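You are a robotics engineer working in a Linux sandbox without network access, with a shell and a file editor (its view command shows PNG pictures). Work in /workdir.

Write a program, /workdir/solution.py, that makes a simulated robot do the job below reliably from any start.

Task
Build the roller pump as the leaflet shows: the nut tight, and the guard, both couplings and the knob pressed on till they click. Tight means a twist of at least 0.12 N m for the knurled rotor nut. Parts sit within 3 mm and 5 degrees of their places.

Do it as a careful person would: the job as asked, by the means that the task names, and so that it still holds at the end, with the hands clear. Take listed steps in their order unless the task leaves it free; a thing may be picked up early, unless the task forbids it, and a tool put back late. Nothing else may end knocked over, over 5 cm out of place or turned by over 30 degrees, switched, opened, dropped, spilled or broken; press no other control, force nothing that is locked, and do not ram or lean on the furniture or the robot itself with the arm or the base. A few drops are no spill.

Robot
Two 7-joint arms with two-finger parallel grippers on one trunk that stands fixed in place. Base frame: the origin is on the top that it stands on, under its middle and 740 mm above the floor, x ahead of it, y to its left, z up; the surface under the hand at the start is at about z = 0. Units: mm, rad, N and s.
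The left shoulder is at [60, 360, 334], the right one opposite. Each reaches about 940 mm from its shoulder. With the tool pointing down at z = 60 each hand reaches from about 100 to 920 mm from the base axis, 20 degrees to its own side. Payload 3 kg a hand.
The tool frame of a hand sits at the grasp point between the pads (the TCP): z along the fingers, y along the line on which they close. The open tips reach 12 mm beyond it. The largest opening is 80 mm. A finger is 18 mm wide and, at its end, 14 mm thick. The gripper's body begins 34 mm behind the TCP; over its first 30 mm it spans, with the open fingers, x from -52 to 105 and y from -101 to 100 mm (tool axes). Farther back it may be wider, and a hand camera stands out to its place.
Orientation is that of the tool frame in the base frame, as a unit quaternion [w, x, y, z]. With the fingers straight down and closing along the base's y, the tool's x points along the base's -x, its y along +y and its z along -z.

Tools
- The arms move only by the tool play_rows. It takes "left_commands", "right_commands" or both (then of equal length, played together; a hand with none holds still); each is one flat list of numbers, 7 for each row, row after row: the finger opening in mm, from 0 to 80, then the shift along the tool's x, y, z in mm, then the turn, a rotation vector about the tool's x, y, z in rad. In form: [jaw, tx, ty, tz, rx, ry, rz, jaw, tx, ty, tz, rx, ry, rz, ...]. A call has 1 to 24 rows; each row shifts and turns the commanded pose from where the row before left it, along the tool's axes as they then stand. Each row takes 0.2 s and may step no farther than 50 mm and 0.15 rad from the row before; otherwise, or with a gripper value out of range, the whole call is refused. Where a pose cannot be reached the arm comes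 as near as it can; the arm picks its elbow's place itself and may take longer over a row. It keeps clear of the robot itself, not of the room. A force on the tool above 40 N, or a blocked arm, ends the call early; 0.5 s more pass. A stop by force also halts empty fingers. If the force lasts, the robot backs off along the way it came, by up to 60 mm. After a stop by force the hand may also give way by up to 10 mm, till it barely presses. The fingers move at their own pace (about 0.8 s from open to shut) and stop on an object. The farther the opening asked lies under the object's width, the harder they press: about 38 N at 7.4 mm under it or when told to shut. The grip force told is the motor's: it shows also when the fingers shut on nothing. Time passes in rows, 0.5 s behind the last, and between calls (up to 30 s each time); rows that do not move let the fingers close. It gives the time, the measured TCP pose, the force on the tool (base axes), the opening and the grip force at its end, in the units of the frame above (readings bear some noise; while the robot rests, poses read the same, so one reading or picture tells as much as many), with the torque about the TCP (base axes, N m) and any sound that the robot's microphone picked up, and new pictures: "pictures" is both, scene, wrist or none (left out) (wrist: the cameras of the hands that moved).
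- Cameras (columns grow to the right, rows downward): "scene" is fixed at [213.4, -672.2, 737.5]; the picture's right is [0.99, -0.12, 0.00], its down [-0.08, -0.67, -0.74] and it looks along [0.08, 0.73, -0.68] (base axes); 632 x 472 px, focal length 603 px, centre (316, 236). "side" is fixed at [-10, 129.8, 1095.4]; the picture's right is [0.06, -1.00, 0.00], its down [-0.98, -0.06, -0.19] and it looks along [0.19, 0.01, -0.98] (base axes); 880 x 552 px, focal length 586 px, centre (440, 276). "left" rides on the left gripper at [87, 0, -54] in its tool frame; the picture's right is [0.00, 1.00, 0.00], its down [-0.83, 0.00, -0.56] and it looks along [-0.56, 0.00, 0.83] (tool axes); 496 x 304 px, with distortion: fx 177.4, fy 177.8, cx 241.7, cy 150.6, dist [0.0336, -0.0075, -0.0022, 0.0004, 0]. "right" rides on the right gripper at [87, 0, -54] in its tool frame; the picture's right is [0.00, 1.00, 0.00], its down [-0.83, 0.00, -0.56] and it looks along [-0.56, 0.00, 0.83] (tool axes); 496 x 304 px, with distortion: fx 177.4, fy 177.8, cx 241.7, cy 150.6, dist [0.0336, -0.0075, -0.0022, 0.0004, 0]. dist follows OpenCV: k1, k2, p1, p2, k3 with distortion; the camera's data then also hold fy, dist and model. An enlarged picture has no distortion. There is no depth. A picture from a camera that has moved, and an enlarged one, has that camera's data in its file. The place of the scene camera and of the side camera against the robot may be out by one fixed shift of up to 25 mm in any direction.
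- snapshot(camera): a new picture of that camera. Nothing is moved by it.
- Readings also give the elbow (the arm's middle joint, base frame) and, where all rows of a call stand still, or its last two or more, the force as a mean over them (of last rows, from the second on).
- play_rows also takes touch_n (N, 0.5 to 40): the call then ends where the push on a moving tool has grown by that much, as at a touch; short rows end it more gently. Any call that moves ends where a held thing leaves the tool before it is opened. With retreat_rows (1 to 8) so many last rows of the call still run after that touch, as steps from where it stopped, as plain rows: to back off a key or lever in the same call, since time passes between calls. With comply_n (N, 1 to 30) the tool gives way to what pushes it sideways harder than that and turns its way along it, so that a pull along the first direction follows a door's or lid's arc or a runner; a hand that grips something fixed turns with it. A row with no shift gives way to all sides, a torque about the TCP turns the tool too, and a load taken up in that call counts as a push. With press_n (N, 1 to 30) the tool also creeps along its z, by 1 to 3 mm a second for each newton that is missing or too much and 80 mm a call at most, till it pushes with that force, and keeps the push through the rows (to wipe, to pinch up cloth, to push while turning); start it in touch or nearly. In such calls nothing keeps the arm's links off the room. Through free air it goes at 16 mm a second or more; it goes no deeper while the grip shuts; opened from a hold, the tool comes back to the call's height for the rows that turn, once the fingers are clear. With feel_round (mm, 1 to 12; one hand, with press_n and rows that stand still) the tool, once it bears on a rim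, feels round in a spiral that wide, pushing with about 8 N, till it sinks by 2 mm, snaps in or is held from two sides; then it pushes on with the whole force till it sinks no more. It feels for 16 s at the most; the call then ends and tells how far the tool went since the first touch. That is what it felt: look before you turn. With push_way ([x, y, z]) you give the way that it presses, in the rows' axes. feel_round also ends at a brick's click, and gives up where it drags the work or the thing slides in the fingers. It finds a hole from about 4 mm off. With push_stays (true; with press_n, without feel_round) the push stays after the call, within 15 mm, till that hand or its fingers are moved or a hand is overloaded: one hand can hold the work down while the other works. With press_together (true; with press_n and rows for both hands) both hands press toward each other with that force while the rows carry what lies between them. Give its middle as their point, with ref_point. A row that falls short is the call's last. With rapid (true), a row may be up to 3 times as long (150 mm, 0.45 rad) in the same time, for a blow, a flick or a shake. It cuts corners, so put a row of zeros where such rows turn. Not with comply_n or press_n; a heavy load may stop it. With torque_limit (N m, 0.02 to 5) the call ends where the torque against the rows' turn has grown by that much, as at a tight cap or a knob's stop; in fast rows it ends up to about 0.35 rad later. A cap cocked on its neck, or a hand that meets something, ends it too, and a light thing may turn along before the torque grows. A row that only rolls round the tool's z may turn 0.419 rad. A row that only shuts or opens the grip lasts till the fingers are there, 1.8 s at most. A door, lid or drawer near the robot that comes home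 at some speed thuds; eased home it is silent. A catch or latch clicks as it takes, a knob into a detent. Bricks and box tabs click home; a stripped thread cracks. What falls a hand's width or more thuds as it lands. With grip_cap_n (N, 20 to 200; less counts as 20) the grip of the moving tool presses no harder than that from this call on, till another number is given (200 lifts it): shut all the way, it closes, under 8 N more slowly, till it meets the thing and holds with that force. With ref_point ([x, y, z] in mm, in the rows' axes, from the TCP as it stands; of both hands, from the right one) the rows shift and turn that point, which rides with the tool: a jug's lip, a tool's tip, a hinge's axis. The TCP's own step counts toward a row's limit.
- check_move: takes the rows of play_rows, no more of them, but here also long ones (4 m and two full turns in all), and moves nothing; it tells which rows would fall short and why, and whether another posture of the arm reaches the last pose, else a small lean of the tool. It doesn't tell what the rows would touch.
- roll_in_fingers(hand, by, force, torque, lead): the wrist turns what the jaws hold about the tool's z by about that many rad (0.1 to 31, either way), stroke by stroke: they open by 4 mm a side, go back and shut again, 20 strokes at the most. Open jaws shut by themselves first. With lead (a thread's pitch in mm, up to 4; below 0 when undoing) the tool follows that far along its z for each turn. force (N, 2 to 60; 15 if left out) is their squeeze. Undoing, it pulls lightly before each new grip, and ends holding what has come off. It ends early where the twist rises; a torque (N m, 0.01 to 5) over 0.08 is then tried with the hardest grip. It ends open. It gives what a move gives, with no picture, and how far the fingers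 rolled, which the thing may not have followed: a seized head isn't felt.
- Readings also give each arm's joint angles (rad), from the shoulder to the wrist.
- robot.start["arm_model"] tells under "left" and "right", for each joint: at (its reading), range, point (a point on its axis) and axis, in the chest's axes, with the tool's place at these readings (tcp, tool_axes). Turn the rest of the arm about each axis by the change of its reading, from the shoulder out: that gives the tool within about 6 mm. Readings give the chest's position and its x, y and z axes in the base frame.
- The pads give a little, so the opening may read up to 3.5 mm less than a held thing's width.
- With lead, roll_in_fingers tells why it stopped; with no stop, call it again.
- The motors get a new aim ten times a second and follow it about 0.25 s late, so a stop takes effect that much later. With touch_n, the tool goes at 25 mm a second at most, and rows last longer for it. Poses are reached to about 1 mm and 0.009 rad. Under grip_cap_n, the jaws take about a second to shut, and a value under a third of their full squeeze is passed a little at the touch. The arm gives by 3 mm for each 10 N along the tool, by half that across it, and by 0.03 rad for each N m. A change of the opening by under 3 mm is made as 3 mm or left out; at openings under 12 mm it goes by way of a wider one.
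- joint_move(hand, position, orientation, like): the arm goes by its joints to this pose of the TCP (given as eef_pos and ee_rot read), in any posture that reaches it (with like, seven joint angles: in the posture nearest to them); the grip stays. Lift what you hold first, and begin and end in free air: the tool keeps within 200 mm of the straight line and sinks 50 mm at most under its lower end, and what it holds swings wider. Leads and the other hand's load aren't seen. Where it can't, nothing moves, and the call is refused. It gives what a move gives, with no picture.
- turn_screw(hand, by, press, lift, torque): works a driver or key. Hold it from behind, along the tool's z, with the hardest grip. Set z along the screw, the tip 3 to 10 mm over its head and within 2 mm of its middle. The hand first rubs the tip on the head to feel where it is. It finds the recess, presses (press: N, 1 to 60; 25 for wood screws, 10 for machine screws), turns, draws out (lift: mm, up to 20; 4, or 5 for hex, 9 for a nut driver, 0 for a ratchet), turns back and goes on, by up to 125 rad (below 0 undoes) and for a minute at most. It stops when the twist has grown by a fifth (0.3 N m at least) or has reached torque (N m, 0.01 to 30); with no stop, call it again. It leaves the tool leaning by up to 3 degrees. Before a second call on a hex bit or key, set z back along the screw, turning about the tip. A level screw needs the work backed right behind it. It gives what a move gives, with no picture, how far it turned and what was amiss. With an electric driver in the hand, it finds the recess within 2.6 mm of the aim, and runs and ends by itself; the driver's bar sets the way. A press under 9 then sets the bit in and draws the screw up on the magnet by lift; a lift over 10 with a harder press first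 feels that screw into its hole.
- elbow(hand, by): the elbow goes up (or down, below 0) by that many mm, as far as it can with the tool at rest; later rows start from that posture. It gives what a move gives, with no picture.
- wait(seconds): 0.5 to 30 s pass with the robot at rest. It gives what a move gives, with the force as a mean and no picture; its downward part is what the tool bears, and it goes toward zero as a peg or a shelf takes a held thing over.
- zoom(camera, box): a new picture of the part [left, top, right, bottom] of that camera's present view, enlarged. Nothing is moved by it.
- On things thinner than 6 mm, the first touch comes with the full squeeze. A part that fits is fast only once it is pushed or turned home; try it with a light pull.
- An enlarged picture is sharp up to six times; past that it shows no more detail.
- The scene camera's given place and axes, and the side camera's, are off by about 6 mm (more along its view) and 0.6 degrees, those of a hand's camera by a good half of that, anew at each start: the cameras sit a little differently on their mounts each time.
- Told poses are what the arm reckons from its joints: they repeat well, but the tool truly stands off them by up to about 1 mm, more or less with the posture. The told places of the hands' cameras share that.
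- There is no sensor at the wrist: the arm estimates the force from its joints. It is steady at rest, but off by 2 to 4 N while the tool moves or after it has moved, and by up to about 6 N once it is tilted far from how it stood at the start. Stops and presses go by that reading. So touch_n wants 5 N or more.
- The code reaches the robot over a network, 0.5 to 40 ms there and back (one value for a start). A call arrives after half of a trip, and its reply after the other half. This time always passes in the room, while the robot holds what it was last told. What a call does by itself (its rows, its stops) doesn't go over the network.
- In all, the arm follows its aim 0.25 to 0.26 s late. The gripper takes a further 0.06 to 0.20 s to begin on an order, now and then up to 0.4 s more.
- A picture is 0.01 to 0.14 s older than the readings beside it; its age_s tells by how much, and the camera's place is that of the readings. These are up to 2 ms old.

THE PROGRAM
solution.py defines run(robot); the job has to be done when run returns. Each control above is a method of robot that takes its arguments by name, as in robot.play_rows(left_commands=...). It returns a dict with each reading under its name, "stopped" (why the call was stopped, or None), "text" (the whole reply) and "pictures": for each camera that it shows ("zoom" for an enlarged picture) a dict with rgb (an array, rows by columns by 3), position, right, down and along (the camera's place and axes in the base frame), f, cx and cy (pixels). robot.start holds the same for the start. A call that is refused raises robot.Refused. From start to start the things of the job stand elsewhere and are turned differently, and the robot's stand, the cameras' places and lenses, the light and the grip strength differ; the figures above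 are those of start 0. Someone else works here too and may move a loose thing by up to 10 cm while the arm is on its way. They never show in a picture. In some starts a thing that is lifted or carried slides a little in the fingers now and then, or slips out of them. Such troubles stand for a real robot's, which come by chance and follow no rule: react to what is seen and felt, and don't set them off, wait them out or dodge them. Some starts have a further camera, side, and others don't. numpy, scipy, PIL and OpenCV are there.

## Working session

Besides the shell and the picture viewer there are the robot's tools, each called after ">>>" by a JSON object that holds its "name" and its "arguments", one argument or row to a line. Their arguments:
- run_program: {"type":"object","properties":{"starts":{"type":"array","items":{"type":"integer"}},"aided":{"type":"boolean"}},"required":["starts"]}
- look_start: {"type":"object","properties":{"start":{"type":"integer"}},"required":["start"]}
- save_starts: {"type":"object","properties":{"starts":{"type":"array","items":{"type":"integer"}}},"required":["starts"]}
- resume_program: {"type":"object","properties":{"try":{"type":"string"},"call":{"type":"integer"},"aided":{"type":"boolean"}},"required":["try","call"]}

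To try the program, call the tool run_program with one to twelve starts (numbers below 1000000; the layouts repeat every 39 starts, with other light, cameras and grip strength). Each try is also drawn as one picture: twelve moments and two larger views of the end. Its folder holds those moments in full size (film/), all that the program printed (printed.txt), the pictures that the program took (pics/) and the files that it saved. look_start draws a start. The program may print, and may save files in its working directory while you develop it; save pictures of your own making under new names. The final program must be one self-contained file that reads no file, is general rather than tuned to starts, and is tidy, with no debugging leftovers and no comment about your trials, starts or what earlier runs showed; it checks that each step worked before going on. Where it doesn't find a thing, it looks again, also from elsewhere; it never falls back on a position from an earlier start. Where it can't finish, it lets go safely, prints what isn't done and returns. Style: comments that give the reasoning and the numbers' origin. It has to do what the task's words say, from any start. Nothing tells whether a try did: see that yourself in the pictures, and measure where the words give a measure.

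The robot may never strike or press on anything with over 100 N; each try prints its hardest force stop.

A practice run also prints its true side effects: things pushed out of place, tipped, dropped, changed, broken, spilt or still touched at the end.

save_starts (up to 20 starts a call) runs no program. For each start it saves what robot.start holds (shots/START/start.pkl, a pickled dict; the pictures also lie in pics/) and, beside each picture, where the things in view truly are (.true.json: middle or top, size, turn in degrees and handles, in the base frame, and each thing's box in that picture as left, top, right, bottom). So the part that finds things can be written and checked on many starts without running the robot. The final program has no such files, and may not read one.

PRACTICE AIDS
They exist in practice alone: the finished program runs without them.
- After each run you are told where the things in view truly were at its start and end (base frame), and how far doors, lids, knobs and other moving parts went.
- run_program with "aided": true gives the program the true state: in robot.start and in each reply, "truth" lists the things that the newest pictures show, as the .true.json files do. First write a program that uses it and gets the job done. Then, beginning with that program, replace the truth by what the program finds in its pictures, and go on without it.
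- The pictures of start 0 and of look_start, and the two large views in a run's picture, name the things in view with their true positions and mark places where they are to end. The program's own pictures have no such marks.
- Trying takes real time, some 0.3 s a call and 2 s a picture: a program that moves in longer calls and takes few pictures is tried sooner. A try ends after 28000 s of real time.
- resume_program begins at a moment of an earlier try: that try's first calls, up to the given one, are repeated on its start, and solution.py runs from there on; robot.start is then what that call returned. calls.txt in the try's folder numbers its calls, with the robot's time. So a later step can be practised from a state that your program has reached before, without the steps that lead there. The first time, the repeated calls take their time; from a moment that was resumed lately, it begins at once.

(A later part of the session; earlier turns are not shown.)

```bash
cd /workdir && cat src/80_bench.py src/85_grips.py
```

```text
# ---------------------------------------------------------------------------------------------
# The bench: both arms, and what is known of the table
# ---------------------------------------------------------------------------------------------

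class Unfinished(Exception):
    """The job can't be carried on; the text says why."""


# Places (x, y on the arm's own side) from which a camera looks straight down from 510 mm. The
# first shows the whole work area; the others show what the pump or the fingers hid from there.
LOOKOUTS = [(410, 230), (370, -20), (400, 470), (270, 60)]
HIGH = 420.0  # the hand's height at the lookouts, well over the leaflets
PARTS = [rotor, roller, plate, nut, cassette, guard, knob, inlet, outlet]


def parking(arm, work=()):
    """A posture out at the arm's side, where the other arm can pass it on its way to work.

    The shoulder is widest across the arm, so the arm points away from a place of work close by.
    """
    distance, bearing, _ = min((arm.polar(place) for place in work), default=(np.inf, 0, 0))
    bearing = np.clip(arm.outward * bearing + HALF, 1.2, 2.6) if distance < 300 else 1.2
    return np.array([arm.linkage.sense * arm.outward * bearing, *TUCKED[1:]])


class Bench:
    def __init__(self, robot):
        self.robot = robot
        self.arms = [Arm(robot, side) for side in ("left", "right")]
        self.busy = None  # the arm that is at work
        self.fixed = [wall([]), ([block(200, 2000, 0, 280)], shift(620))]  # till leaflets are seen
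        self.base = {}  # the base's pose as each arm reckons it; they differ by a millimetre
        self.loose = []  # things on the table
        self.doubted = []  # sightings that came to nothing, each with the trust that is left in it
        self.parted = None  # where the part that is being fitted last left the fingers
        self.errand = None  # the arm that was last sent somewhere, and the pose it was sent to
        self.floor = grid(*WORK_AREA, 10, 0)
        self.bare = None  # for each point of that grid, how far round it the table is bare
        self.built = [Thing(base, pose())]  # the pump so far, placed in the base's frame

    def part_of_pump(self, kind):
        return next(thing for thing in self.built if thing.kind is kind)

    def scene(self, arm, *without):
        """All that could be touched or hide something, as a list of (solids, pose)."""
        scene = list(self.fixed)
        if arm in self.base:
            scene += [(thing.kind.solids, self.base[arm] @ thing.place)
                      for thing in self.built if thing not in without]
        return scene + [(thing.kind.solids, thing.place)
                        for thing in self.loose if thing not in without]

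    def table(self, arm):
        """The table's height as this arm reckons it."""
        return self.base[arm][2, 3] - DECK

    def space(self, arm, opening=80.0, load=(), work=()):
        """The arm's surroundings as they are, or as they will be for work at those places."""
        other, = (each for each in self.arms if each is not arm)
        posture = parking(other, work) if work else other.joints
        return Space(arm, self.scene(arm), bulk(other, posture[None])[0], opening, load)

    def go(self, arm, goal, *onward, jaw=None, load=()):
        """Go through free air to the goal; returns whether the onward poses can follow from there.

        Rows let the upper arm and the forearm roll round by and by. Where that would cramp the
        arm, it goes by its joints instead; with a load it is slower to do so, as that goes higher.
        """
        self.errand = arm, goal
        arm.jaw = arm.jaw if jaw is None else jaw
        space = self.space(arm, max(arm.jaw, arm.width), load)
        posture, strain = space.easiest([goal, *onward])
        path = space.route(goal, onward, min(strain + (6 if len(load) else 2), TOO_MUCH))
        note('   go', arm.side, goal[:3, 3], strain, 'rows' if path else ('swing', posture))  #DEV
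        # A load goes at 100 mm a second, so that it isn't thrown far if it slips.
        stopped = path and arm.move(*path, step=20 if len(load) else 40, rest=1)
        if stopped and "robot's body" not in stopped:
            return False
        by_rows = path and arm.is_at(goal, 15)
        if not (by_rows or strain < TOO_MUCH and space.swing(posture)):
            return False
        if not arm.is_at(goal, 2.5):  # after a stop, the aim is known only to a degree or so
            arm.move(goal, rest=1)
        return arm.is_at(goal, 4) and (by_rows or arm.reaches([goal, *onward], space.opening))

    def use(self, arm, *work):
        """Park the other arm, out of this one's way."""
        self.busy = arm
        for other in self.arms:
            posture = parking(other, work)
            if other is not arm and np.abs(other.joints - posture).max() > 0.2:
                if not self.space(other).swing(posture):
                    self.go(other, other.linkage.tools(posture))

    def overlook(self, arm, lookout):
        """Go to a lookout; returns the whole view and four enlarged quarters, or nothing."""
        x, y = lookout[0], arm.outward * lookout[1]
        # The hand leans by as much as the camera is tilted on it.
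        if not self.go(arm, hand_pose((x, y, HIGH), tilt=0.65), jaw=80):
            return []
        views = [arm.look(ball((x, y, 0), 900))]
        for ahead, aside in itertools.product((120, 420), (y - 170, y + 170)):
            corners = grid((ahead - 160, aside - 200), (ahead + 160, aside + 200), 80, 0)
            views.append(arm.look(corners.reshape(-1, 3)))
        return views

    def survey(self):
        """Find the leaflets and the base, calibrate both cameras on it, then find the parts."""
        TAG[0] = 'survey'  #DEV
        for arm in self.arms:  # the hands may start close together, so each goes to its own side
            arm.move(shift(z=HIGH - arm.aim[2, 3]) @ arm.aim,
                     pose((LOOKOUTS[0][0], arm.shoulder[1], HIGH), arm.aim[:3, :3]))
        views = [view for arm in self.arms for view in self.overlook(arm, LOOKOUTS[0])]
        leaflets = find_leaflets(views[::5])
        self.fixed = [wall(leaflets), *((LEAFLET, place) for place in leaflets)]
        views = [view for k, view in enumerate(views) if k % 5]
        for lookout, arm in itertools.product(LOOKOUTS[1:], self.arms):
            found = sightings([base], views, self.fixed + ROBOT)
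            if found and found[0].score > 0.55:
                break
            self.use(arm)
            views += self.overlook(arm, lookout)[1:]
        else:
            raise Unfinished("the pump's base was not found")
        self.base = {arm: found[0].place for arm in self.arms}
        for arm in self.arms:
            self.use(arm, self.base[arm])
            if not (self.calibrate(arm) or self.calibrate(arm)):
                raise Unfinished(f"the {arm.side} camera could not be calibrated on the base")
        self.take_stock(views)

    def circle(self, arm, middle, radius, count):
        """Views of a place on the pump from all round, the hand leaning this way and that."""
        views = []
        bearing = np.arctan2(*(middle - arm.shoulder)[1::-1])
        choices = list(itertools.product((0, -0.3, 0.3), (-0.3, 0, 0.3, 0.6)))
        for k, twist in enumerate(np.linspace(-2.1, 2.1, count) + arm.wrist_middle):
            # The place lies 100 mm beyond the finger tips, a little towards the camera.
            tools = [hand_pose(middle, bearing - twist + yaw, tilt) @ shift(-25, 0, -110)
                     for yaw, tilt in choices]
            liking = [abs(yaw) + 3 * abs(tilt - (0.6 if k % 2 else -0.3)) for yaw, tilt in choices]
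            for _, index in ranked(arm, tools, 80, self.scene(arm), liking)[:5]:
                if self.go(arm, tools[index], jaw=80):
                    views.append(arm.look(ball(middle, radius)))
                    break
        return views

    def calibrate(self, arm):
        """Find how the hand's camera truly sits, from views of the base; returns whether it did.

        An error of the mount turns with the hand while the base stays put, which tells the two
        apart; the leaning views do so for the error along the tool.
        """
        TAG[0] = 'calibrate'  #DEV
        place = self.base[arm]
        views = self.circle(arm, apply(place, (15, 0, 0)), 85, 6)
        if len(views) < 3:
            return False
        offsets = []
        for view in views:
            # The camera may be 15 mm out. Along its view, that shows only in the ring's size.
            tries = [fit(BASE, slide(BASE, shift(*view.pose[:3, 2] * depth) @ place, view, 16),
                         [view], (5, 5, 5, 0, 0, 0.05), 3) for depth in range(-15, 16, 6)]
            seen = max(tries, key=lambda each: support(BASE, each, [view]))
            offsets += list(seen[:3, 3] - place[:3, 3])
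        system = np.vstack([np.hstack([np.eye(3), -view.pose[:3, :3]]) for view in views])
        error = np.linalg.solve(system.T @ system + 0.01 * np.eye(6), system.T @ offsets)
        arm.camera.mount = arm.camera.mount @ shift(*error[3:])
        self.base[arm] = fit(BASE, shift(*error[:3]) @ place, views, (2, 2, 2, 0.003, 0.003, 0.03),
                             2.5, mount_freedom=(2, 2, 2, 0.01, 0.01, 0.01))
        note('calibrated', arm.side, len(views), 'first', error, 'mount', (inverse(arm.camera.told) @ arm.camera.mount)[:3, 3], np.degrees(rotation_vector(inverse(arm.camera.told) @ arm.camera.mount)), 'base', self.base[arm][:3, 3], np.degrees(heading(self.base[arm])), [round(support(BASE, self.base[arm], [view]), 2) for view in views])  #DEV
        return support(BASE, self.base[arm], views) > 0.6

    def take_stock(self, views):
        """Find the parts that are still to be fitted, and the bare places, in these views."""
        arm, fitted = self.arms[0], [thing.kind for thing in self.built]
        self.loose = []
        scene = self.scene(arm) + ROBOT
        wanted = [kind for kind in PARTS if fitted.count(kind) < (len(PINS) if kind is roller else 1)]
        self.loose = sightings(wanted, views, scene)
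        wood = np.zeros(self.floor.shape[:2], bool)
        for view in views:
            seen = shows(view, self.floor.reshape(-1, 3), scene).reshape(wood.shape)
            wood |= seen & (view.sample(colours(view, scene)["not wood"], view.project(self.floor)) == 0)
        self.bare = 10 * cv2.distanceTransform(np.pad(np.uint8(wood), 1), cv2.DIST_L2, 5)[1:-1, 1:-1]
        note('loose', *[f'{t.kind.name[:3]}{t.middle[0]:.0f},{t.middle[1]:.0f}' + ('L' if t.lying else 'U' if lean(t.place) > 2 else '') + f':{t.score:.2f}' for t in self.loose])  #DEV

    def trust(self, thing):
        """1 for a fresh sighting, and less for each time that it has already come to nothing."""
        return np.prod([left for other, left in self.doubted
                        if other.kind is thing.kind and norm(other.middle - thing.middle) < 10])

    def seek(self, kind):
        """The likeliest loose part of a kind. While there is none or a doubtful one, look again."""
        def belief(thing):
            near = self.parted is not None and norm(thing.middle[:2] - self.parted[:2]) < 150
            return thing.score * (1.5 if near else 1) * self.trust(thing)

        def best():
            return max((thing for thing in self.loose if thing.kind is kind), key=belief,
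                       default=None)

        views = []
        for lookout in LOOKOUTS:
            if best() and self.trust(best()) > 0.5:
                break
            TAG[0] = 'seek'  #DEV
            for arm in self.arms:
                self.use(arm)
                views += self.overlook(arm, lookout)[1:]
            self.take_stock(views)
        if not best() or self.trust(best()) < 0.02:
            raise Unfinished(f"no {kind.name} was found that could be taken")
        return best()


# ---------------------------------------------------------------------------------------------
# Grips
# ---------------------------------------------------------------------------------------------

ROUND = np.arange(24) * WHOLE / 24
SQUARE, EITHER_WAY = ROUND[::6], ROUND[::12]
SPARE = 12.0  # the jaws come this much wider than the part
RELEASE = 4.0  # and let go this much wider, since there is little room on the pump

# A stance is the hand's tilt, how far it hangs back so that only the pads' tips take the part, and
# how far it stays up. Beyond the leaning ones the hand meets the table.
UPRIGHT = [(0, 0, 0)]
LEANING = [(tilt, 0, 0) for tilt in (-0.45, -0.25, 0, 0.3, 0.55, 0.7, 0.85)]
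REACHING = [(-0.45, 6, 0), (0.85, 5, 0), (1.0, 0, 4), (1.0, 5, 4)]
CRAMPED = list(itertools.product((-0.45, -0.25, -0.1, 0.1, 0.3, 0.55, 0.85), (0, 3, 6), (2, 4, 6)))
TIP_OVER = 1.28  # from the first leaning stance to the last; from there a part falls on by itself


@dataclass
class Pinch:
    """Two opposite faces of a part that the pads can take."""
    width: float
    span: tuple  # the heights between which the pads may lie
    yaws: np.ndarray  # the hand's turns against the part
    at: tuple = (0, 0)
    cost: float = 0.0


PINCHES = {
    rotor: [Pinch(13.8, (10, 26), SQUARE), Pinch(48, (1.4, 8), SQUARE, cost=1)],
    roller: [Pinch(20, (3, 15), ROUND)],
    plate: [Pinch(48, (1.4, 6.6), SQUARE)],
    nut: [Pinch(24, (3, 14), ROUND)],
    # By the block, either way across, or by the wall above the hose.
    cassette: [Pinch(52, (24, 39), EITHER_WAY, (60, 0)),
               Pinch(32, (29, 39), EITHER_WAY + QUARTER, (58, 0), 1),
               *(Pinch(6, (29, 39), EITHER_WAY + QUARTER + a, 45 * np.array([np.cos(a), np.sin(a)]), 3)
                 for a in ROUND[4:21:2])],
    guard: [Pinch(36, (10, 23), ROUND)],
    knob: [Pinch(26, (3, 15), ROUND)],
    # Leaning pads reach 13 mm below their middle, so they take a coupling by its body's top.
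    inlet: [Pinch(17, (3, 22), ROUND)],
    outlet: [Pinch(17, (3, 22), ROUND)]}


@dataclass(eq=False)
class Grip:
    """A tool pose in the frame of a part, the part's width there, and how little it is liked."""
    tool: np.ndarray
    width: float
    cost: float
    rough: bool = False  # the pads meet no faces, so the part turns as they close

    def holds(self, arm):
        """Whether the jaws stand at the part's width, less the millimetre that the pads give."""
        return (5 if self.rough else self.width - 3.5) < arm.width < self.width + 1.5


def grip_pose(point, yaw, stance):
    """The tool pose that has the pads over the point, and their lowest corner level with it.

    A pad is taken as a square of 18 mm, with its middle 3 mm beyond the TCP.
    """
    tilt, back, up = stance
    up += 9 * (np.cos(tilt) + abs(np.sin(tilt)))
    return (upright(*point, yaw) @ shift(np.copysign(back, tilt), 0, up)
            @ hand_pose((0, 0, 0), 0, tilt) @ shift(z=-3))


def stance_cost(stance):
    tilt, back, up = stance
    return abs(tilt) + (back + up) / 2


def lowest_grip(thing):
    """The height down to which the pads may come: just clear of what the thing rests on."""
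    return apply(thing.place, thing.kind.hull)[:, 2].min() - SKIN + 1.4


def grips_for(thing, stances):
    """All ways to take the thing by two faces as it rests, with the jaws level."""
    grips, lowest = [], lowest_grip(thing)
    for pinch in PINCHES[thing.kind]:
        ends = apply(thing.place, [(*pinch.at, z) for z in pinch.span])
        point = *ends.mean(0)[:2], max(ends[:, 2].min() - 9 * thing.lying, lowest)
        for yaw, stance in itertools.product(pinch.yaws, stances):
            x, y, z = (thing.place @ turn(z=yaw))[:3, 1]
            if abs(z) < 0.1:
                tool = inverse(thing.place) @ grip_pose(point, np.arctan2(-x, y), stance)
                grips.append(Grip(tool, pinch.width, pinch.cost + stance_cost(stance)))
    return grips


def rough_grips(thing, stances):
    """Ways to take the whole thing between the jaws, from any side."""
    grips, hull = [], apply(thing.place, thing.kind.hull)
    for yaw in ROUND:
        seen = apply(turn(z=-yaw), hull)
        low, high = seen.min(0), seen.max(0)
        point = *apply(turn(z=yaw), (low + high) / 2)[:2], lowest_grip(thing)
        width = high[1] - low[1] + 2 * SKIN
        if width + SPARE <= 80:
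            grips += [Grip(inverse(thing.place) @ grip_pose(point, yaw, stance), width,
                           3 + stance_cost(stance), rough=True) for stance in stances]
    return grips


def tipped(thing, grip):
    """The thing's pose once the hand has leaned over from this grip to the other side."""
    tool = thing.place @ grip.tool
    return tool @ turn(y=-np.copysign(TIP_OVER, tool[2, 0])) @ inverse(grip.tool)


def tipping_grips(thing):
    """The grips with which a part that has fallen over can be tipped back by one face."""
    return [grip for grip in grips_for(thing, (LEANING[0], LEANING[-1]))
            if lean(tipped(thing, grip)) < lean(thing.place) - 1]


def descent(take):
    """The poses that lead down to a grip. From the first, the camera has a clear view of it."""
    return [shift(z=35) @ take @ shift(z=-45), shift(z=35) @ take, take]
```

```bash
cd /workdir && cat src/87_handling.py
```

```text
# ---------------------------------------------------------------------------------------------
# Taking things up and putting them down
# ---------------------------------------------------------------------------------------------

class Mishap(Exception):
    """One try at a step went wrong; it may be tried again."""


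LIFT = 60.0  # a carried part's foot passes over the tallest loose part, the 49 mm cassette


@dataclass
class Plan:
    cost: float
    arm: Arm
    thing: Thing
    grip: Grip
    goal: np.ndarray  # the part's pose where it is let go


def unseen(arm, tool, kind, place, scene):
    """The share of a part that the scene hides from the hand's camera."""
    eye = apply(tool, arm.camera.mount[:3, 3])
    return hidden_by(scene, apply(place, kind.hull[::7]), eye).mean()


def resting_at(spots, kind, turned):
    """Poses of a part that is turned like that, but faces any way, at the spots; and their costs."""
    rest = kind.resting(pose(axes=turned[:3, :3]))
    return (np.array([upright(*point, yaw) @ rest for point, _ in spots for yaw in ROUND[::2]]),
            np.repeat([cost for _, cost in spots], 12))


class Handling(Bench):
    def __init__(self, robot):
        super().__init__(robot)
        self.carried = None  # the plan for the part that is in the fingers
        self.takers = self.arms  # the arms that have the part's seat in easy reach
        self.failed = []  # errands that went wrong with this part

    def dislike(self, arm, tools):
        """A cost for each tool pose that is like one where this arm has already failed."""
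        costs = np.zeros(len(tools))
        for change in (tools - tool for other, tool in self.failed if other is arm):
            alike = norm(change[:, :3, :3].reshape(-1, 9)) < 0.6  # turned by less than 25 degrees
            costs += (norm(change[:, :3, 3]) < 100) * (1 + 3 * alike)
        return costs

    def options(self, arm, thing, grips, goals_for):
        """Plans for bringing the thing to a goal that touch nothing, with a guess at their cost.

        `goals_for(arm, grip)` gives the poses in which the thing may end, and a cost for each.
        """
        plans, scene, kind = [], self.scene(arm, thing), thing.kind
        takes = np.array([thing.place @ grip.tool for grip in grips])
        for cost, i in ranked(arm, takes, [grip.width + SPARE for grip in grips], self.scene(arm),
                              [grip.cost for grip in grips] + self.dislike(arm, takes)):
            grip = grips[i]
            goals, costs = goals_for(arm, grip)
            puts = goals @ grip.tool
            cost += 5 * unseen(arm, takes[i], kind, thing.place, scene) + (arm is not self.busy)
            for more, j in ranked(arm, puts, grip.width + RELEASE, scene,
                                  costs + self.dislike(arm, puts))[:3]:
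                more += 3 * unseen(arm, puts[j], kind, goals[j], scene)
                plans.append(Plan(cost + more, arm, thing, grip, goals[j]))
        return plans

    def choose(self, thing, grips, height, goals_for, most=np.inf):
        """The easiest plan for either arm, if it costs less than `most`, else None.

        The part comes down on its goal from that height.
        """
        @functools.cache
        def taking(arm, grip):
            first, *down = descent(thing.place @ grip.tool)
            if clearance(between(first, down, 12, 1), grip.width + SPARE, self.scene(arm)).min() < 1:
                return TOO_MUCH
            space = self.space(arm, work=[thing.place])
            return space.easiest([first, *down, shift(z=LIFT) @ down[-1]])[1]

        plans = [plan for arm in self.arms if grips
                 for plan in self.options(arm, thing, grips, goals_for)]
        best, least = None, most
        for plan in sorted(plans, key=lambda plan: plan.cost):
            if plan.cost + (best is not None) > least:
                break
            strain, put = taking(plan.arm, plan.grip), plan.goal @ plan.grip.tool
            if strain < min(TOO_MUCH, least - plan.cost):
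                space = self.space(plan.arm, work=[thing.place, plan.goal])
                more = space.easiest([shift(z=height) @ put, put])[1]
                if more < min(TOO_MUCH, least - plan.cost - strain):
                    best, least = plan, plan.cost + strain + more
        note('  plan', *((best.arm.side, best.cost, least, thing.middle, best.goal[:3, 3], best.grip.width, best.grip.cost, np.pi - lean(best.goal @ best.grip.tool)) if best else ('none', len(plans))))  #DEV
        return best

    def doubt(self, thing, reason, trust=0.8):
        """The mishap to raise where a thing wasn't as it had been seen; it is looked for again."""
        self.doubted.append((thing, trust))
        self.loose = []
        return Mishap(f"the {thing.kind.name} {reason}")

    def confirm(self, arm, thing):
        """Look closely at a thing and correct its pose; returns the view."""
        kind, scene = thing.kind, self.scene(arm, thing)
        TAG[0] = 'pick ' + kind.name; STATE['place'] = thing.place  #DEV
        view = arm.look(ball(thing.middle, kind.radius + 16))
        seen = settle(kind, thing.place, view, 6, scene)
        note('  hover', seen.middle - thing.middle, seen.score)  #DEV
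        if HALF in kind.leans:  # from far above, both ways up look much the same
            flipped = settle(kind, thing.place @ shift(z=kind.height) @ turn(y=HALF), view, 6, scene)
            note('  flipped', flipped.score)  #DEV
            if flipped.score > max(seen.score + 0.1, 0.45):
                thing.place = flipped.place
                raise Mishap(f"the {kind.name} is the other way up")
        if seen.score < 0.45:
            raise self.doubt(thing, "is not where it was seen", 0.3)
        thing.place = seen.place
        return view

    def pick(self, plan):
        """Take the thing up; its pose in the tool frame is left in the arm's `hold`."""
        arm, thing, grip, kind = plan.arm, plan.thing, plan.grip, plan.thing.kind
        self.use(arm, thing.place, plan.goal)
        down = descent(thing.place @ grip.tool)
        if not self.go(arm, *down, shift(z=LIFT) @ down[-1], jaw=grip.width + SPARE):
            raise Mishap(f"the {kind.name} could not be reached")
        views, scene = [self.confirm(arm, thing)], self.scene(arm, thing)
        take = thing.place @ grip.tool
        arm.move(shift(z=35) @ take)
        if arm.ease(shift(z=12) @ take) or arm.ease(take) and not arm.is_at(take, 2):
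            raise self.doubt(thing, "or something near it was in the hand's way")
        STATE['place'] = thing.place  #DEV
        views.append(arm.look(ball(thing.middle, kind.radius + 12)))
        turns = 0.03 if kind.period or thing.lying else 0
        place = fit(kind.solids, thing.place, views, (1, 1, 1, 0, 0, turns), 1.5, scene,
                    about=shift(*thing.middle))
        note('  down', place[:3, 3] - thing.place[:3, 3], [round(support(kind.solids, place, [v], scene), 2) for v in views], (inverse(take) @ arm.tool)[:3, 3])  #DEV
        arm.set_jaw(0)
        note('  gripped', arm.width, arm.joints)  #DEV
        if not grip.holds(arm):
            arm.set_jaw(grip.width + SPARE)
            raise self.doubt(thing, "was not between the fingers")
        # The pads bring the part to their middle, and its faces in line with theirs.
        askew = inverse(arm.tool) @ place @ grip.tool
        arm.hold = (shift(askew[0, 3], 0, askew[2, 3]) @ turn(y=rotation_vector(askew)[1])
                    @ inverse(grip.tool))
        self.loose.remove(thing)
        self.carried = plan
        arm.move(shift(z=LIFT) @ arm.aim, step=20)
        self.feel()

    def feel(self):
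        """Make sure that the carried part is still between the fingers."""
        plan = self.carried
        if not plan.grip.holds(plan.arm) or plan.arm.lost_load:
            self.carried, self.parted = None, plan.arm.tool[:3, 3]
            self.loose = []  # it may have knocked other things about
            raise Mishap(f"the {plan.thing.kind.name} slipped out of the fingers")

    def carry(self, place, height):
        """Bring the carried part to that height over a pose; returns whether it got there."""
        arm, kind = self.carried.arm, self.carried.thing.kind
        put = place @ inverse(arm.hold)
        arrived = self.go(arm, shift(z=height) @ put, put, load=apply(arm.hold, kind.hull))
        self.feel()
        return arrived

    def lower(self, place, step):
        """Ease the carried part to that pose; returns whether it got there without a touch."""
        arm = self.carried.arm
        stopped = arm.ease(place @ inverse(arm.hold), step)
        self.feel()
        return not stopped

    def let_go(self):
        """Open the fingers a little and draw back till the camera sees the whole part."""
        arm = self.busy
        if self.carried:
            arm.set_jaw(max(self.carried.grip.width + RELEASE, arm.width))
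        self.carried, self.parted = None, arm.tool[:3, 3]
        arm.move(shift(z=35) @ arm.aim, step=15)
        arm.move(arm.aim @ shift(z=-30), jaw=max(arm.jaw + 26, 45), rest=3)

    def spots(self, arm, thing):
        """A few points of bare table for a thing, in easy reach for what follows; and their costs."""
        def strain(arm):
            """Easy reach is 360 to 580 mm from the shoulder, and well in front of the mast."""
            beyond = np.abs(norm(points[:, :2] - arm.shoulder[:2]) - 470) - 110
            return np.maximum(beyond, 0) / 30 + np.maximum(220 - points[:, 0], 0) / 120

        points = self.floor.reshape(-1, 3)
        room = np.minimum(self.bare.ravel(), gap(self.scene(arm, thing), points + 4 * UP))
        room -= thing.kind.radius
        # The hand is 200 mm wide and, at a low grip, lower than the pump.
        from_pump = gap([(BASE, self.base[arm])], points + 4 * UP)
        way = norm(points - thing.middle)
        costs = (np.maximum(60 - room, 0) / 10 + np.maximum(130 - from_pump, 0) / 20 + way / 300
                 + strain(arm) + np.min([strain(taker) for taker in self.takers], 0))
        costs[(room < 15) | (way < 40)] = 1000
        best = []
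        for _ in range(5):
            best.append((points[costs.argmin()] + self.table(arm) * UP, costs.min()))
            costs[norm(points - best[-1][0]) < 50] += 1000
        return best

    def staging(self, arm, thing):
        """Poses for a thing that is set down as it rests now, and what each costs then and next."""
        goals, costs = resting_at(self.spots(arm, thing), thing.kind, thing.place)
        grips = tipping_grips(thing) or grips_for(thing, UPRIGHT)
        takes = np.array([goal @ grip.tool for goal in goals for grip in grips])
        onward = np.full(len(goals), 12.0)
        for taker in self.takers if grips else ():
            for cost, i in ranked(taker, takes, max(grip.width for grip in grips) + SPARE,
                                  self.scene(taker, thing)):
                onward[i // len(grips)] = min(onward[i // len(grips)], cost)
        return goals, costs + onward

    def put_down(self, goals):
        """Set the carried part down at the first of the poses that is in reach, else where it is."""
        arm, kind = self.carried.arm, self.carried.thing.kind
        any(self.carry(goal, LIFT) for goal in goals)
        place = arm.aim @ arm.hold
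        place = shift(z=self.table(arm) + SKIN - apply(place, kind.hull)[:, 2].min()) @ place
        if self.lower(shift(z=12) @ place, 4):
            self.lower(shift(z=-1) @ place, 1.5)
        self.let_go()
        self.loose = []  # it may topple or roll, so it has to be looked for

    def fetch(self, thing):
        """Move a part to where it can be taken properly; one that has fallen over is tipped up."""
        spots = {arm: self.spots(arm, thing) for arm in self.arms}
        plan = self.choose(thing, tipping_grips(thing), LIFT,
                           lambda arm, grip: resting_at(spots[arm], thing.kind, tipped(thing, grip)))
        goals = {arm: self.staging(arm, thing) for arm in self.arms if not plan}
        for stances, most in ((LEANING + REACHING, 12), (LEANING + REACHING + CRAMPED, np.inf)):
            grips = grips_for(thing, stances)
            if thing.kind.period or lean(thing.place) > 0.1:
                grips += rough_grips(thing, stances)
            plan = plan or self.choose(thing, grips, LIFT, lambda arm, _: goals[arm], most)
        if not plan:
            raise self.doubt(thing, "is where no hand can get at it", 0.55)
        self.pick(plan)
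        self.put_down([plan.goal, thing.place])

    def free_hands(self):
        """After a mishap: rise clear, and put a part that is still held on the table."""
        arm = self.busy
        arm.move(shift(z=LIFT) @ arm.aim, step=10)
        if self.carried:
            self.feel()
            thing, grip = self.carried.thing, self.carried.grip
            goals, costs = self.staging(arm, thing)
            best = ranked(arm, goals @ grip.tool, grip.width + RELEASE, self.scene(arm), costs)
            self.put_down([*(goals[i] for _, i in best[:3]), thing.place])
```

```bash
cd /workdir && cat src/90_fitting.py src/95_job.py
```

```text
# ---------------------------------------------------------------------------------------------
# Setting a part on the pump
# ---------------------------------------------------------------------------------------------

@dataclass(eq=False)
class Step:
    kind: Kind
    host: Kind  # the part that it goes on
    seat: tuple  # where it ends, in the host's frame
    gates: tuple  # heights over the seat at which it has to be in line with a pin or a rim
    clicks: bool = False


# In the leaflet's order.
STEPS = [Step(rotor, base, (0, 0, 1.5), (46.7, 23.5)),
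         *(Step(roller, rotor, (*pin, 8), (24.7,)) for pin in PINS),
         Step(plate, rotor, (0, 0, 26.6), (20.1, 6.1)),
         Step(nut, base, (0, 0, 36.1), (12.1,)),
         Step(cassette, base, (0, 0, 0), (50, 6)),
         Step(guard, cassette, (0, 0, 35.2), (4.3,), True),
         Step(knob, base, (*KNOB_SHAFT, 2), (11.5,), True),
         Step(outlet, cassette, (*PORTS[outlet.name], 40.4), (8.4,), True),
         Step(inlet, cassette, (*PORTS[inlet.name], 40.4), (8.4,), True)]
OVER_GATE = 18.0  # a carry ends this far up, in case the part has slid down in the fingers
ASKEW = 0.07  # rad: the 5 degrees allowed, less what a picture may be off by
FIRM = 31.0  # N: a push fit takes up to 30, and the next millimetre still stays under the stop at 40
TWIST = 0.2  # N m for the nut: the 0.12 asked for, and a margin for the wrist's estimate


def refit(solids, place, view, freedom, jumps, scene, about=None):
    """Fit a shape that is most likely where it was, but may have made a jump from one of the lists.

    Each list is less likely than the one before. Returns the pose and how well it is borne out.
    """
    starts = [place, *(best_of(solids, place, some, view, 0.4, scene) for some in jumps)]
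    places = [fit(solids, start, [view], freedom, 1.0, scene, about) for start in starts]
    scores = [support(solids, each, [view], scene) for each in places]
    best = np.argmax(scores - 0.05 * np.arange(len(scores)))
    return places[best], scores[best]


class Fitting:
    """The carried part on its way from over the pump to its seat."""

    def __init__(self, job, step):
        self.job, self.step, self.kind = job, step, step.kind
        self.plan, self.arm = job.carried, job.carried.arm
        self.host = job.part_of_pump(step.host)
        self.host_place = job.base[self.arm] @ self.host.place
        self.seat = inverse(self.host_place) @ self.plan.goal
        self.tight = self.arm.clicked = False

    def over(self, height):
        return shift(z=height) @ self.host_place @ self.seat

    @property
    def scene(self):
        return [*self.job.scene(self.arm, self.host), (self.host.kind.solids, self.host_place)]

    @property
    def height(self):
        """How far the part is over its seat, if it hasn't moved in the fingers."""
        return (inverse(self.over(0)) @ self.arm.tool @ self.arm.hold)[2, 3]

    @property
    def askew(self):
        """How far the host is turned from standing square on the base."""
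        return wrap(heading(inverse(self.job.base[self.arm]) @ self.host_place), QUARTER)

    @property
    def fast(self):
        return self.arm.clicked if self.step.clicks else self.tight or self.kind is not nut

    def measure(self):
        """See in one picture how the part sits in the fingers and how its host stands."""
        arm, kind = self.arm, self.kind
        TAG[0] = 'gate ' + kind.name; STATE['place'] = self.host_place; STATE['hold'] = arm.hold  #DEV
        view = arm.look(np.vstack([apply(arm.tool @ arm.hold, 1.15 * kind.hull),
                                   ball(self.over(0)[:3, 3], 30)]))
        # One picture tells distance poorly, so the part is taken to slide only by its weight:
        # downwards as the hand stands now or stood at the grip, and round the line between the pads.
        pads, take = view.tool @ shift(z=3), self.plan.thing.place @ self.plan.grip.tool
        drops = np.arange(-3, 12, 0.4)
        jumps = [[shift(*-drop * up) for drop in drops] for up in (UP, view.tool[:3, :3] @ take[2, :3])]
        jumps.append([shift(z=-drop) @ pads @ turn(y=swing) @ inverse(pads)
                      for drop in drops for swing in np.arange(-0.3, 0.31, 0.02)])
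        held, score = refit(kind.solids, view.tool @ arm.hold, view,
                            (0.5, 0.3, 0.5, 0.005, 0.01, 0.005), jumps, self.scene, pads)
        note('  measure', round(self.height, 1), 'held', (inverse(view.tool) @ held)[:3, 3] - arm.hold[:3, 3], np.degrees(rotation_vector(inverse(view.tool) @ held @ inverse(arm.hold)))[1], score)  #DEV
        if score < 0.3:
            raise Mishap(f"the {kind.name} sits badly in the fingers")
        arm.hold = inverse(view.tool) @ held
        self.see_host(view, held)

    def see_host(self, view, place):
        """Correct the host's pose from a view that has the part at that place."""
        host, starts = self.host.kind, [self.host_place]
        scene = [*self.job.scene(self.arm, self.host), (self.kind.solids, place)]
        if host is rotor:  # it has 7 degrees of play either way on its shaft
            starts += [self.host_place @ turn(z=yaw - self.askew) for yaw in (-0.1, -0.05, 0, 0.05, 0.1)]
        freedom = 0.7, 0.7, 0.3, 0, 0, 0.04 if host is rotor else 0.003
        before = self.host_place  #DEV
        self.host_place = max((fit(host.solids, start, [view], freedom, 1.5, scene) for start in starts),
                              key=lambda seen: support(host.solids, seen, [view], scene))
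        note('  host', self.host_place[:3, 3] - before[:3, 3], np.degrees(heading(inverse(before) @ self.host_place)), np.degrees(self.askew), support(host.solids, self.host_place, [view], scene))  #DEV

    def pass_gate(self, gate):
        """Bring the part's hole over the pin, or its rim over the other, and a little way down."""
        for _ in range(3):
            self.job.lower(self.over(gate + 6), 4)
            self.measure()
            self.job.lower(self.over(gate + 2.5), 2)
            self.job.lower(self.over(max(gate - 5, 0)), 1.5)
            note('  passed', gate, (inverse(self.over(0)) @ self.arm.tool @ self.arm.hold)[:3, 3], self.arm.force)  #DEV
            if self.step.clicks:  # a push fit rubs from the start, so only force shows that it's on
                self.arm.push(FIRM)
            elif self.height > gate - 3.5:  # under a light push, the bevels may lead it on
                self.arm.push(1.5 * TOUCH, 6)
                if self.height > gate - 3.5:
                    self.arm.feel_for_hole()
            if self.arm.clicked or self.height < gate - 2:
                return
        raise Mishap(f"the {self.kind.name} did not go on")

    def insert(self):
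        self.measure()
        for gate in self.step.gates:
            self.pass_gate(gate)
        if self.kind is plate:
            # The rotor's play is nearly the 5 degrees allowed, so the plate turns it to the middle.
            self.host_place = self.host_place @ turn(z=-self.askew)
        if not self.arm.clicked:
            self.fasten()

    def fasten(self):
        """Push the part home, or run the nut down its thread till the wrist feels it tight."""
        arm, grip = self.arm, self.plan.grip
        if self.kind is not nut:
            self.job.lower(self.over(0), 2)
            arm.push(FIRM if self.step.clicks else TOUCH)
            note('  pressed', (inverse(self.over(0)) @ arm.tool @ arm.hold)[:3, 3], arm.force)  #DEV
            return
        arm.set_jaw(grip.width + SPARE)  # the nut settles on the thread by its own weight
        for _ in range(6):  # its 6 turns take three of these calls
            # The fingers start in line with the stud, low enough to keep hold all the way down.
            arm.ease(pose((self.over(2) @ grip.tool)[:3, 3], arm.aim[:3, :3]))
            arm.roll(25, TWIST)
            note('  rolled', (inverse(self.over(0)) @ arm.tool @ arm.hold)[:3, 3], arm.width, arm.reply[arm.side + '_moment'])  #DEV
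            self.tight = "torque asked" in (arm.reply["stopped"] or "")
            if self.tight:
                break

    def inspect(self):
        """See the part's pose on its pin, if need be from other sides too."""
        def seen_in(view):
            if self.host.kind is rotor:  # opening fingers may have turned it
                self.see_host(view, self.over(0))
            return refit(kind.solids, self.over(0), view, freedom, jumps, self.scene)

        arm, kind, gate = self.arm, self.kind, self.step.gates[0]
        freedom = 0.3, 0.3, 2, *[0.02 * self.step.clicks] * 2, 0.05 if kind.period else 0
        jumps = [[shift(z=z) for z in np.arange(-3, gate, 0.5)]]
        if self.step.clicks:  # a push fit may jam askew about the tip of its pin
            tip, slants = shift(*self.over(gate)[:3, 3]), grid((-0.3, -0.3), (0.3, 0.3), 0.05, 0)
            jumps.append([tip @ turn(*slant) @ inverse(tip) @ rise
                          for slant in slants.reshape(-1, 3) for rise in jumps[0][::2]])
        TAG[0] = 'check ' + kind.name; STATE['place'] = self.over(0)  #DEV
        place, score = seen_in(arm.look(ball(self.over(kind.height / 2)[:3, 3], kind.radius + 20)))
        note('  check', (inverse(self.over(0)) @ place)[:3, 3], np.degrees(lean(place)), score, self.fast)  #DEV
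        if score < 0.45:
            views = self.job.circle(arm, self.over(0)[:3, 3], kind.radius + 20, 3)
            place, score = max(map(seen_in, views), key=lambda seen: seen[1], default=(None, 0))
            note('  check again', score)  #DEV
        if score < 0.45 and not arm.clicked:
            self.job.loose = []
            raise Mishap(f"the {kind.name} is not on its seat")
        return place if score >= 0.45 else self.over(0)

    def regrip(self, place):
        """Take hold again of a part that is on its pin, in that pose, but isn't home."""
        arm, grips, spare = self.arm, [self.plan.grip], RELEASE + 2
        thing = Thing(self.kind, self.over(place[2, 3] - self.over(0)[2, 3]))
        if lean(place) > ASKEW:
            grips, spare = grips_for(thing, LEANING), SPARE
        takes = np.array([thing.place @ grip.tool for grip in grips])
        # The pads set a leaning part straight only along the line on which they close.
        left = np.abs(np.cross(takes[:, :3, 1], place[:3, 2])[:, 2])
        for _, i in ranked(arm, takes, grips[0].width + spare, self.scene,
                           [grip.cost for grip in grips] + 60 * left)[:4] or [(0, 0)]:
            if self.job.go(arm, shift(z=35) @ takes[i], takes[i], jaw=grips[i].width + spare):
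                if not arm.ease(takes[i]) or arm.is_at(takes[i], 2):
                    arm.set_jaw(0)
                    self.plan.grip = grips[i]
                    arm.hold, self.job.carried = inverse(grips[i].tool), self.plan
                    return
        self.job.loose = []
        raise Mishap(f"the {self.kind.name} could not be taken hold of again")

    def run(self):
        job, kind = self.job, self.kind
        if not job.carry(self.over(0), self.step.gates[0] + OVER_GATE):
            raise Mishap(f"the {kind.name} could not be carried to its place")
        try:
            self.insert()
        except Mishap:
            if job.carried:  # else it has slipped, and may well have fallen on to its pin
                raise
        for tries_left in (2, 1, 0):
            job.let_go()
            place = self.inspect()
            if self.fast and place[2, 3] < self.over(2.5)[2, 3] and lean(place) < ASKEW:
                break
            print(f"The {kind.name} is not home.")
            if tries_left:
                self.regrip(place)
                self.fasten()
            elif not self.arm.clicked:  # one that has clicked doesn't stand in the way of the rest
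                job.loose = []
                raise Mishap(f"the {kind.name} would not go home")
        if self.host.kind is rotor:
            yaw = heading(inverse(job.base[self.arm]) @ self.host_place)
            self.host.place = upright(*self.host.place[:3, 3], yaw)
        job.built.append(Thing(kind, self.host.place @ self.seat))


# ---------------------------------------------------------------------------------------------
# The job
# ---------------------------------------------------------------------------------------------

class Job(Handling):
    def seat(self, arm, step):
        return self.base[arm] @ self.part_of_pump(step.host).place @ shift(*step.seat)

    def seats(self, arm, grip, step):
        """The poses in which the step's part may end, and a cost for a hand that leans there."""
        seat = self.seat(arm, step)
        yaws = np.arange(0, WHOLE - 0.01, step.kind.period) if step.kind.period else ROUND
        cost = 2 * (HALF - lean(seat @ grip.tool)) ** 2
        if step.kind is nut and arm not in self.takers:  # screwing needs room to roll the hand
            cost = np.inf
        return np.array([seat @ turn(z=yaw) for yaw in yaws]), cost

    def direct_plan(self, thing, step, most):
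        """A plan that brings the part straight to its seat, or None.

        The hand stays upright, but for a lying coupling: that it stands up on the way.
        """
        if thing.lying and thing.kind in (inlet, outlet):
            grips = grips_for(thing, LEANING)
        elif lean(thing.place) < 0.05:
            # The fingers follow the nut down its thread, and must not come to drag the plate round.
            grips = grips_for(thing, [(0, 0, 3)] if thing.kind is nut else UPRIGHT)
        else:
            return None
        return self.choose(thing, grips, step.gates[0] + OVER_GATE,
                           lambda arm, grip: self.seats(arm, grip, step), most)

    def carry_out(self, step):
        # Nearer than 330 mm to its own shoulder, a hand that points down can't turn all round.
        self.takers = [arm for arm in self.arms if arm.polar(self.seat(arm, step))[0] > 330]
        self.failed, self.parted = [], None
        most = 14  # a plan that is harder than this is only taken once moving the part was no help
        for _ in range(25):
            try:
                note(step.kind.name)  #DEV
                thing = self.seek(step.kind)
                plan = self.direct_plan(thing, step, most)
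                if plan:
                    self.pick(plan)
                    Fitting(self, step).run()
                    return
                most += 6
                self.fetch(thing)
            except (Mishap, self.robot.Refused) as mishap:
                print(f"Trying again: {mishap}.")
                note('  MISHAP', mishap)  #DEV
                self.failed.append(self.errand)
                with contextlib.suppress(Mishap):  # a part that slips now has left the hand too
                    self.free_hands()
        raise Unfinished(f"the {step.kind.name} could not be fitted")


def run(robot):
    robot = Proxy(robot)  #DEV
    job = Job(robot)
    try:
        job.survey()
        for step in STEPS:
            CHECKPOINT(job, STEPS.index(step))  #DEV
            job.carry_out(step)
    except Unfinished as reason:
        left = ", ".join(step.kind.name for step in STEPS[len(job.built) - 1:])
        print(f"Stopped, since {reason}. Not fitted: {left}.")
    job.use(None)
```

```bash
cd /workdir && export OMP_NUM_THREADS=1 && python3 dev/build.py dev && python3 dev/mock.py 0 2>&1 | tail -5; cat dev/build.py; cat dev/brief.sh; sed -n 1,200p dev/kin.py
```

```text
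Stopped, since the pump's base was not found. Not fitted: rotor, roller, roller, roller, roller, plate, nut, cassette, guard, knob, outlet coupling, inlet coupling.
mock ok 15
"""build.py final | build.py dev [extra files...] -> solution.py"""
import sys, glob, re
mode=sys.argv[1]; out=''
for f in sorted(glob.glob('/workdir/src/*.py')):
    for line in open(f):
        if '#DEV' in line:
            code,repl=line.split('#DEV',1); ind=re.match(r' *',code).group()
            if mode=='final' or repl.strip():
                if repl.strip(): out+=ind+repl.strip()+'\n'
                continue
        out+=line
if mode!='final':
    for f in ['/workdir/dev/dump.py']+sys.argv[2:]: out+='\n'+open(f).read()
open('/workdir/solution.py','w').write(out.rstrip('\n')+'\n')
import symtable, builtins, ast
top=symtable.symtable(out,'solution.py','exec'); known={s.get_name() for s in top.get_symbols() if s.is_assigned() or s.is_imported() or s.is_namespace()}|set(dir(builtins))
used=set()
def walk(t):
    for s in t.get_symbols():
        if s.is_referenced() and (t is top or s.is_global()):
            used.add(s.get_name())
            if s.get_name() not in known: print('UNDEFINED',s.get_name(),'in',t.get_name())
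    for c in t.get_children(): walk(c)
walk(top)
tree=ast.parse(out); attrs={n.attr for n in ast.walk(tree) if isinstance(n,ast.Attribute) and isinstance(n.ctx,ast.Load)}
defs={n.name for n in ast.walk(tree) if isinstance(n,ast.FunctionDef)}|{n.attr for n in ast.walk(tree) if isinstance(n,ast.Attribute) and isinstance(n.ctx,ast.Store)}|{n.target.id for n in ast.walk(tree) if isinstance(n,ast.AnnAssign)}
for n in ast.walk(tree):
    if isinstance(n,ast.Attribute) and isinstance(n.value,ast.Name) and n.value.id in('self','arm','bench','view','kind','thing') and n.attr not in defs: print('NO ATTRIBUTE',n.value.id,n.attr,n.lineno)
if mode=='final':
    print('unused:',sorted((known-set(dir(builtins))-used-{'run'})|{d for d in defs if d not in attrs and d not in used and not d.startswith('__') and d!='run'}))
    print('long lines:',[i+1 for i,l in enumerate(out.split('\n')) if len(l)>100], 'lines',out.count('\n'))
#!/bin/bash
# dev/brief.sh RUN : checks, mishaps, stops per start
for d in runs/$1_*; do echo "== $d"; grep -E "check|MISHAP|limit|leant|pop|blocked|thud|left the tool" $d/log.txt | sed -E 's/^\[[0-9]*s (v[0-9]*)\] */\1 /' | awk '/check \[/{gsub(/[\[\]]/,""); printf "[z%s l%s s%s] ", $5,$6,$7; next} {print "\n" substr($0,1,170)}'; echo; done
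"""kin.py LAYOUTS...: the whole job on a kinematic mock, with perception replaced by the truth."""
exec(open('/workdir/dev/lib.py').read().replace("_l = re.match(r' *', _c).group() + (_r.strip() or 'pass') + '\\n'", "_l = re.match(r' *', _c).group() + (_r.strip() or (_c.strip() if re.match(r\" *note\\('  +(plan|go|swing|MISHAP)\", _c) else 'pass')) + '\\n'"))
exec(open('/workdir/dev/layouts.py').read())
from mock import Mock
LOG = []
def note(*a): LOG.append(a)
class Kin(Mock):
    def __init__(s, n):
        Mock.__init__(s, n); s.L = {h: Linkage(s.start, h) for h in ('left', 'right')}; s.hops = 0
        s.aim = {h: pose(s.st[h + '_eef_pos'], s.R(h)) for h in s.L}; s.held = 0
    def put(s, h, q):
        T = s.L[h].tools(q); r = Rotation.from_matrix(T[:3, :3]).as_quat()
        s.st[h + '_eef_pos'] = list(T[:3, 3]); s.st[h + '_ee_rot'] = [r[3], *r[:3]]; s.st[h + '_joint angles'] = list(q)
    def play_rows(s, pictures='none', **kw):
        s.n += 1
        for h in s.L:
            if h + '_commands' in kw:
                rows = np.reshape(kw[h + '_commands'], (-1, 7)); assert 1 <= len(rows) <= 24; q = np.array([s.st[h + '_joint angles']])
                for r in rows:
                    assert norm(r[1:4]) <= 50 and norm(r[4:]) <= 0.15 and 0 <= r[0] <= 80, r
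                    s.aim[h] = moved(s.aim[h], r[1:]); q, miss = s.L[h].solve(s.aim[h], q, 5)
                s.put(h, q[0]); s.st[h + '_gripper_width'] = rows[-1, 0] or s.held
                if miss[0] > 2: s.aim[h] = s.L[h].tools(q[0]); LOG.append(('SHORT', miss[0]))
        return dict(s.st, pictures={}, text='', stopped=None)
    def joint_move(s, hand, position, orientation, like):
        s.hops += 1; s.put(hand, np.array(like)); s.aim[hand] = s.L[hand].tools(np.array(like)); return dict(s.st, pictures={}, text='', stopped=None)
fit = lambda solids, place, *a, **k: place
Arm.look = lambda *a: None
Handling.confirm = lambda *a: None
def fitting_run(self):
    job = self.job
    if not job.carry(self.over(0), self.step.gates[0] + OVER_GATE): raise Mishap('no carry')
    job.lower(self.over(0), 20); job.let_go(); job.world.remove(self.plan.thing)
    job.built.append(Thing(self.kind, self.host.place @ self.seat))
Fitting.run = fitting_run
_pick, _put = Handling.pick, Handling.put_down
def pick(self, plan): self.robot.held = plan.grip.width - 1; _pick(self, plan)
def put_down(self, goals):
    thing, arm = self.carried.thing, self.carried.arm; lg = self.let_go
    def let_go():
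        p = arm.tool @ arm.hold; LOG.append(('FETCH', thing.middle.copy(), p[:3, 3].copy(), arm.side, self.carried.grip, np.arcsin((thing.place @ self.carried.grip.tool)[2, 0])))
        thing.place = upright(*p[:2, 3], 0, heading(p)) if lean(p) < 0.7 else p; lg()
    self.let_go = let_go; _put(self, goals); del self.let_go
def seek(self, kind):
    self.loose = list(self.world); t = [t for t in self.world if t.kind is kind]
    if not t or self.trust(t[0]) < 1: raise Unfinished('no plan')
    return t[0]
Handling.pick, Handling.put_down, Bench.seek = pick, put_down, seek
def make(s, basexy=None):
    kinds = {k.name: k for k in PARTS}; job = Job(Kin(s)); things, leaflets, (x, y) = LAYOUTS[s]
    if basexy: x, y = basexy
    for arm in job.arms:
        arm.move(shift(z=HIGH - arm.aim[2, 3]) @ arm.aim, pose((LOOKOUTS[0][0], arm.shoulder[1], HIGH), arm.aim[:3, :3]))
    for arm in job.arms: assert job.go(arm, hand_pose((410, arm.outward * 230, HIGH), tilt=0.65), jaw=80)
    P = job.floor.reshape(-1, 3); job.bare = np.minimum(gap(ROBOT, P + 4 * UP), 300).reshape(job.floor.shape[:2])
    job.world = [Thing(kinds[n], np.array(p)) for n, p in things]; job.fixed = [wall(np.array(leaflets))] + [(LEAFLET, np.array(p)) for p in leaflets]
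    job.base = {a: upright(x, y, 46, -np.pi / 2) for a in job.arms}
    return job
def whole(s, basexy=None):
    import io; t0 = time.time(); LOG.clear(); job = make(s, basexy); out = []
    for arm in job.arms:
        job.use(arm, job.base[arm]); n = len(job.circle(arm, apply(job.base[arm], (15, 0, 0)), 85, 6))
        if n < 6: out.append(f'circle {arm.side} {n}')
    swings = lambda log: sum(a[0].strip() == 'swing' for a in log); first = swings(LOG)
    for step in STEPS:
        k = len(LOG); name = step.kind.name[:3]
        try:
            with contextlib.redirect_stdout(io.StringIO()): job.carry_out(step)
        except Unfinished as e:
            t = [t for t in job.world if t.kind is step.kind]
            if t: out.append(f'FAIL {name} {t[0].middle[:2].round()}'); job.world.remove(t[0])
            job.built.append(Thing(step.kind, job.part_of_pump(step.host).place @ shift(*step.seat)))
        for a in LOG[k:]:
            if a[0] == 'FETCH': out.append(f'{name}({a[1][0]:.0f},{a[1][1]:.0f})>({a[2][0]:.0f},{a[2][1]:.0f}) {a[3][0]} t{a[5]:.2f}{"R" * a[4].rough}')
            if a[0].strip() in ('MISHAP', 'SHORT'): out.append(f'{a[0].strip()} {a[1]}'[:50])
            if a[0].strip() == 'swing' and not a[-1]: out.append('NOSWING ' + name)
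            if a[0].strip() == 'plan' and a[1] != 'none' and (a[3] > 12 or a[3] - a[2] > 6): out.append(f'{name} c{a[2]:.0f}+{a[3] - a[2]:.0f}')
    return f'{s} {time.time() - t0:.0f}s sw{swings(LOG)}: ' + '; '.join(out)[:420]
if __name__ == '__main__':
    from multiprocessing import Pool
    which = [int(a) for a in sys.argv[1:]] or range(39)
    with Pool(min(len(which), os.cpu_count())) as pool:
        for line in pool.imap(whole, which): print(line, flush=True)
```

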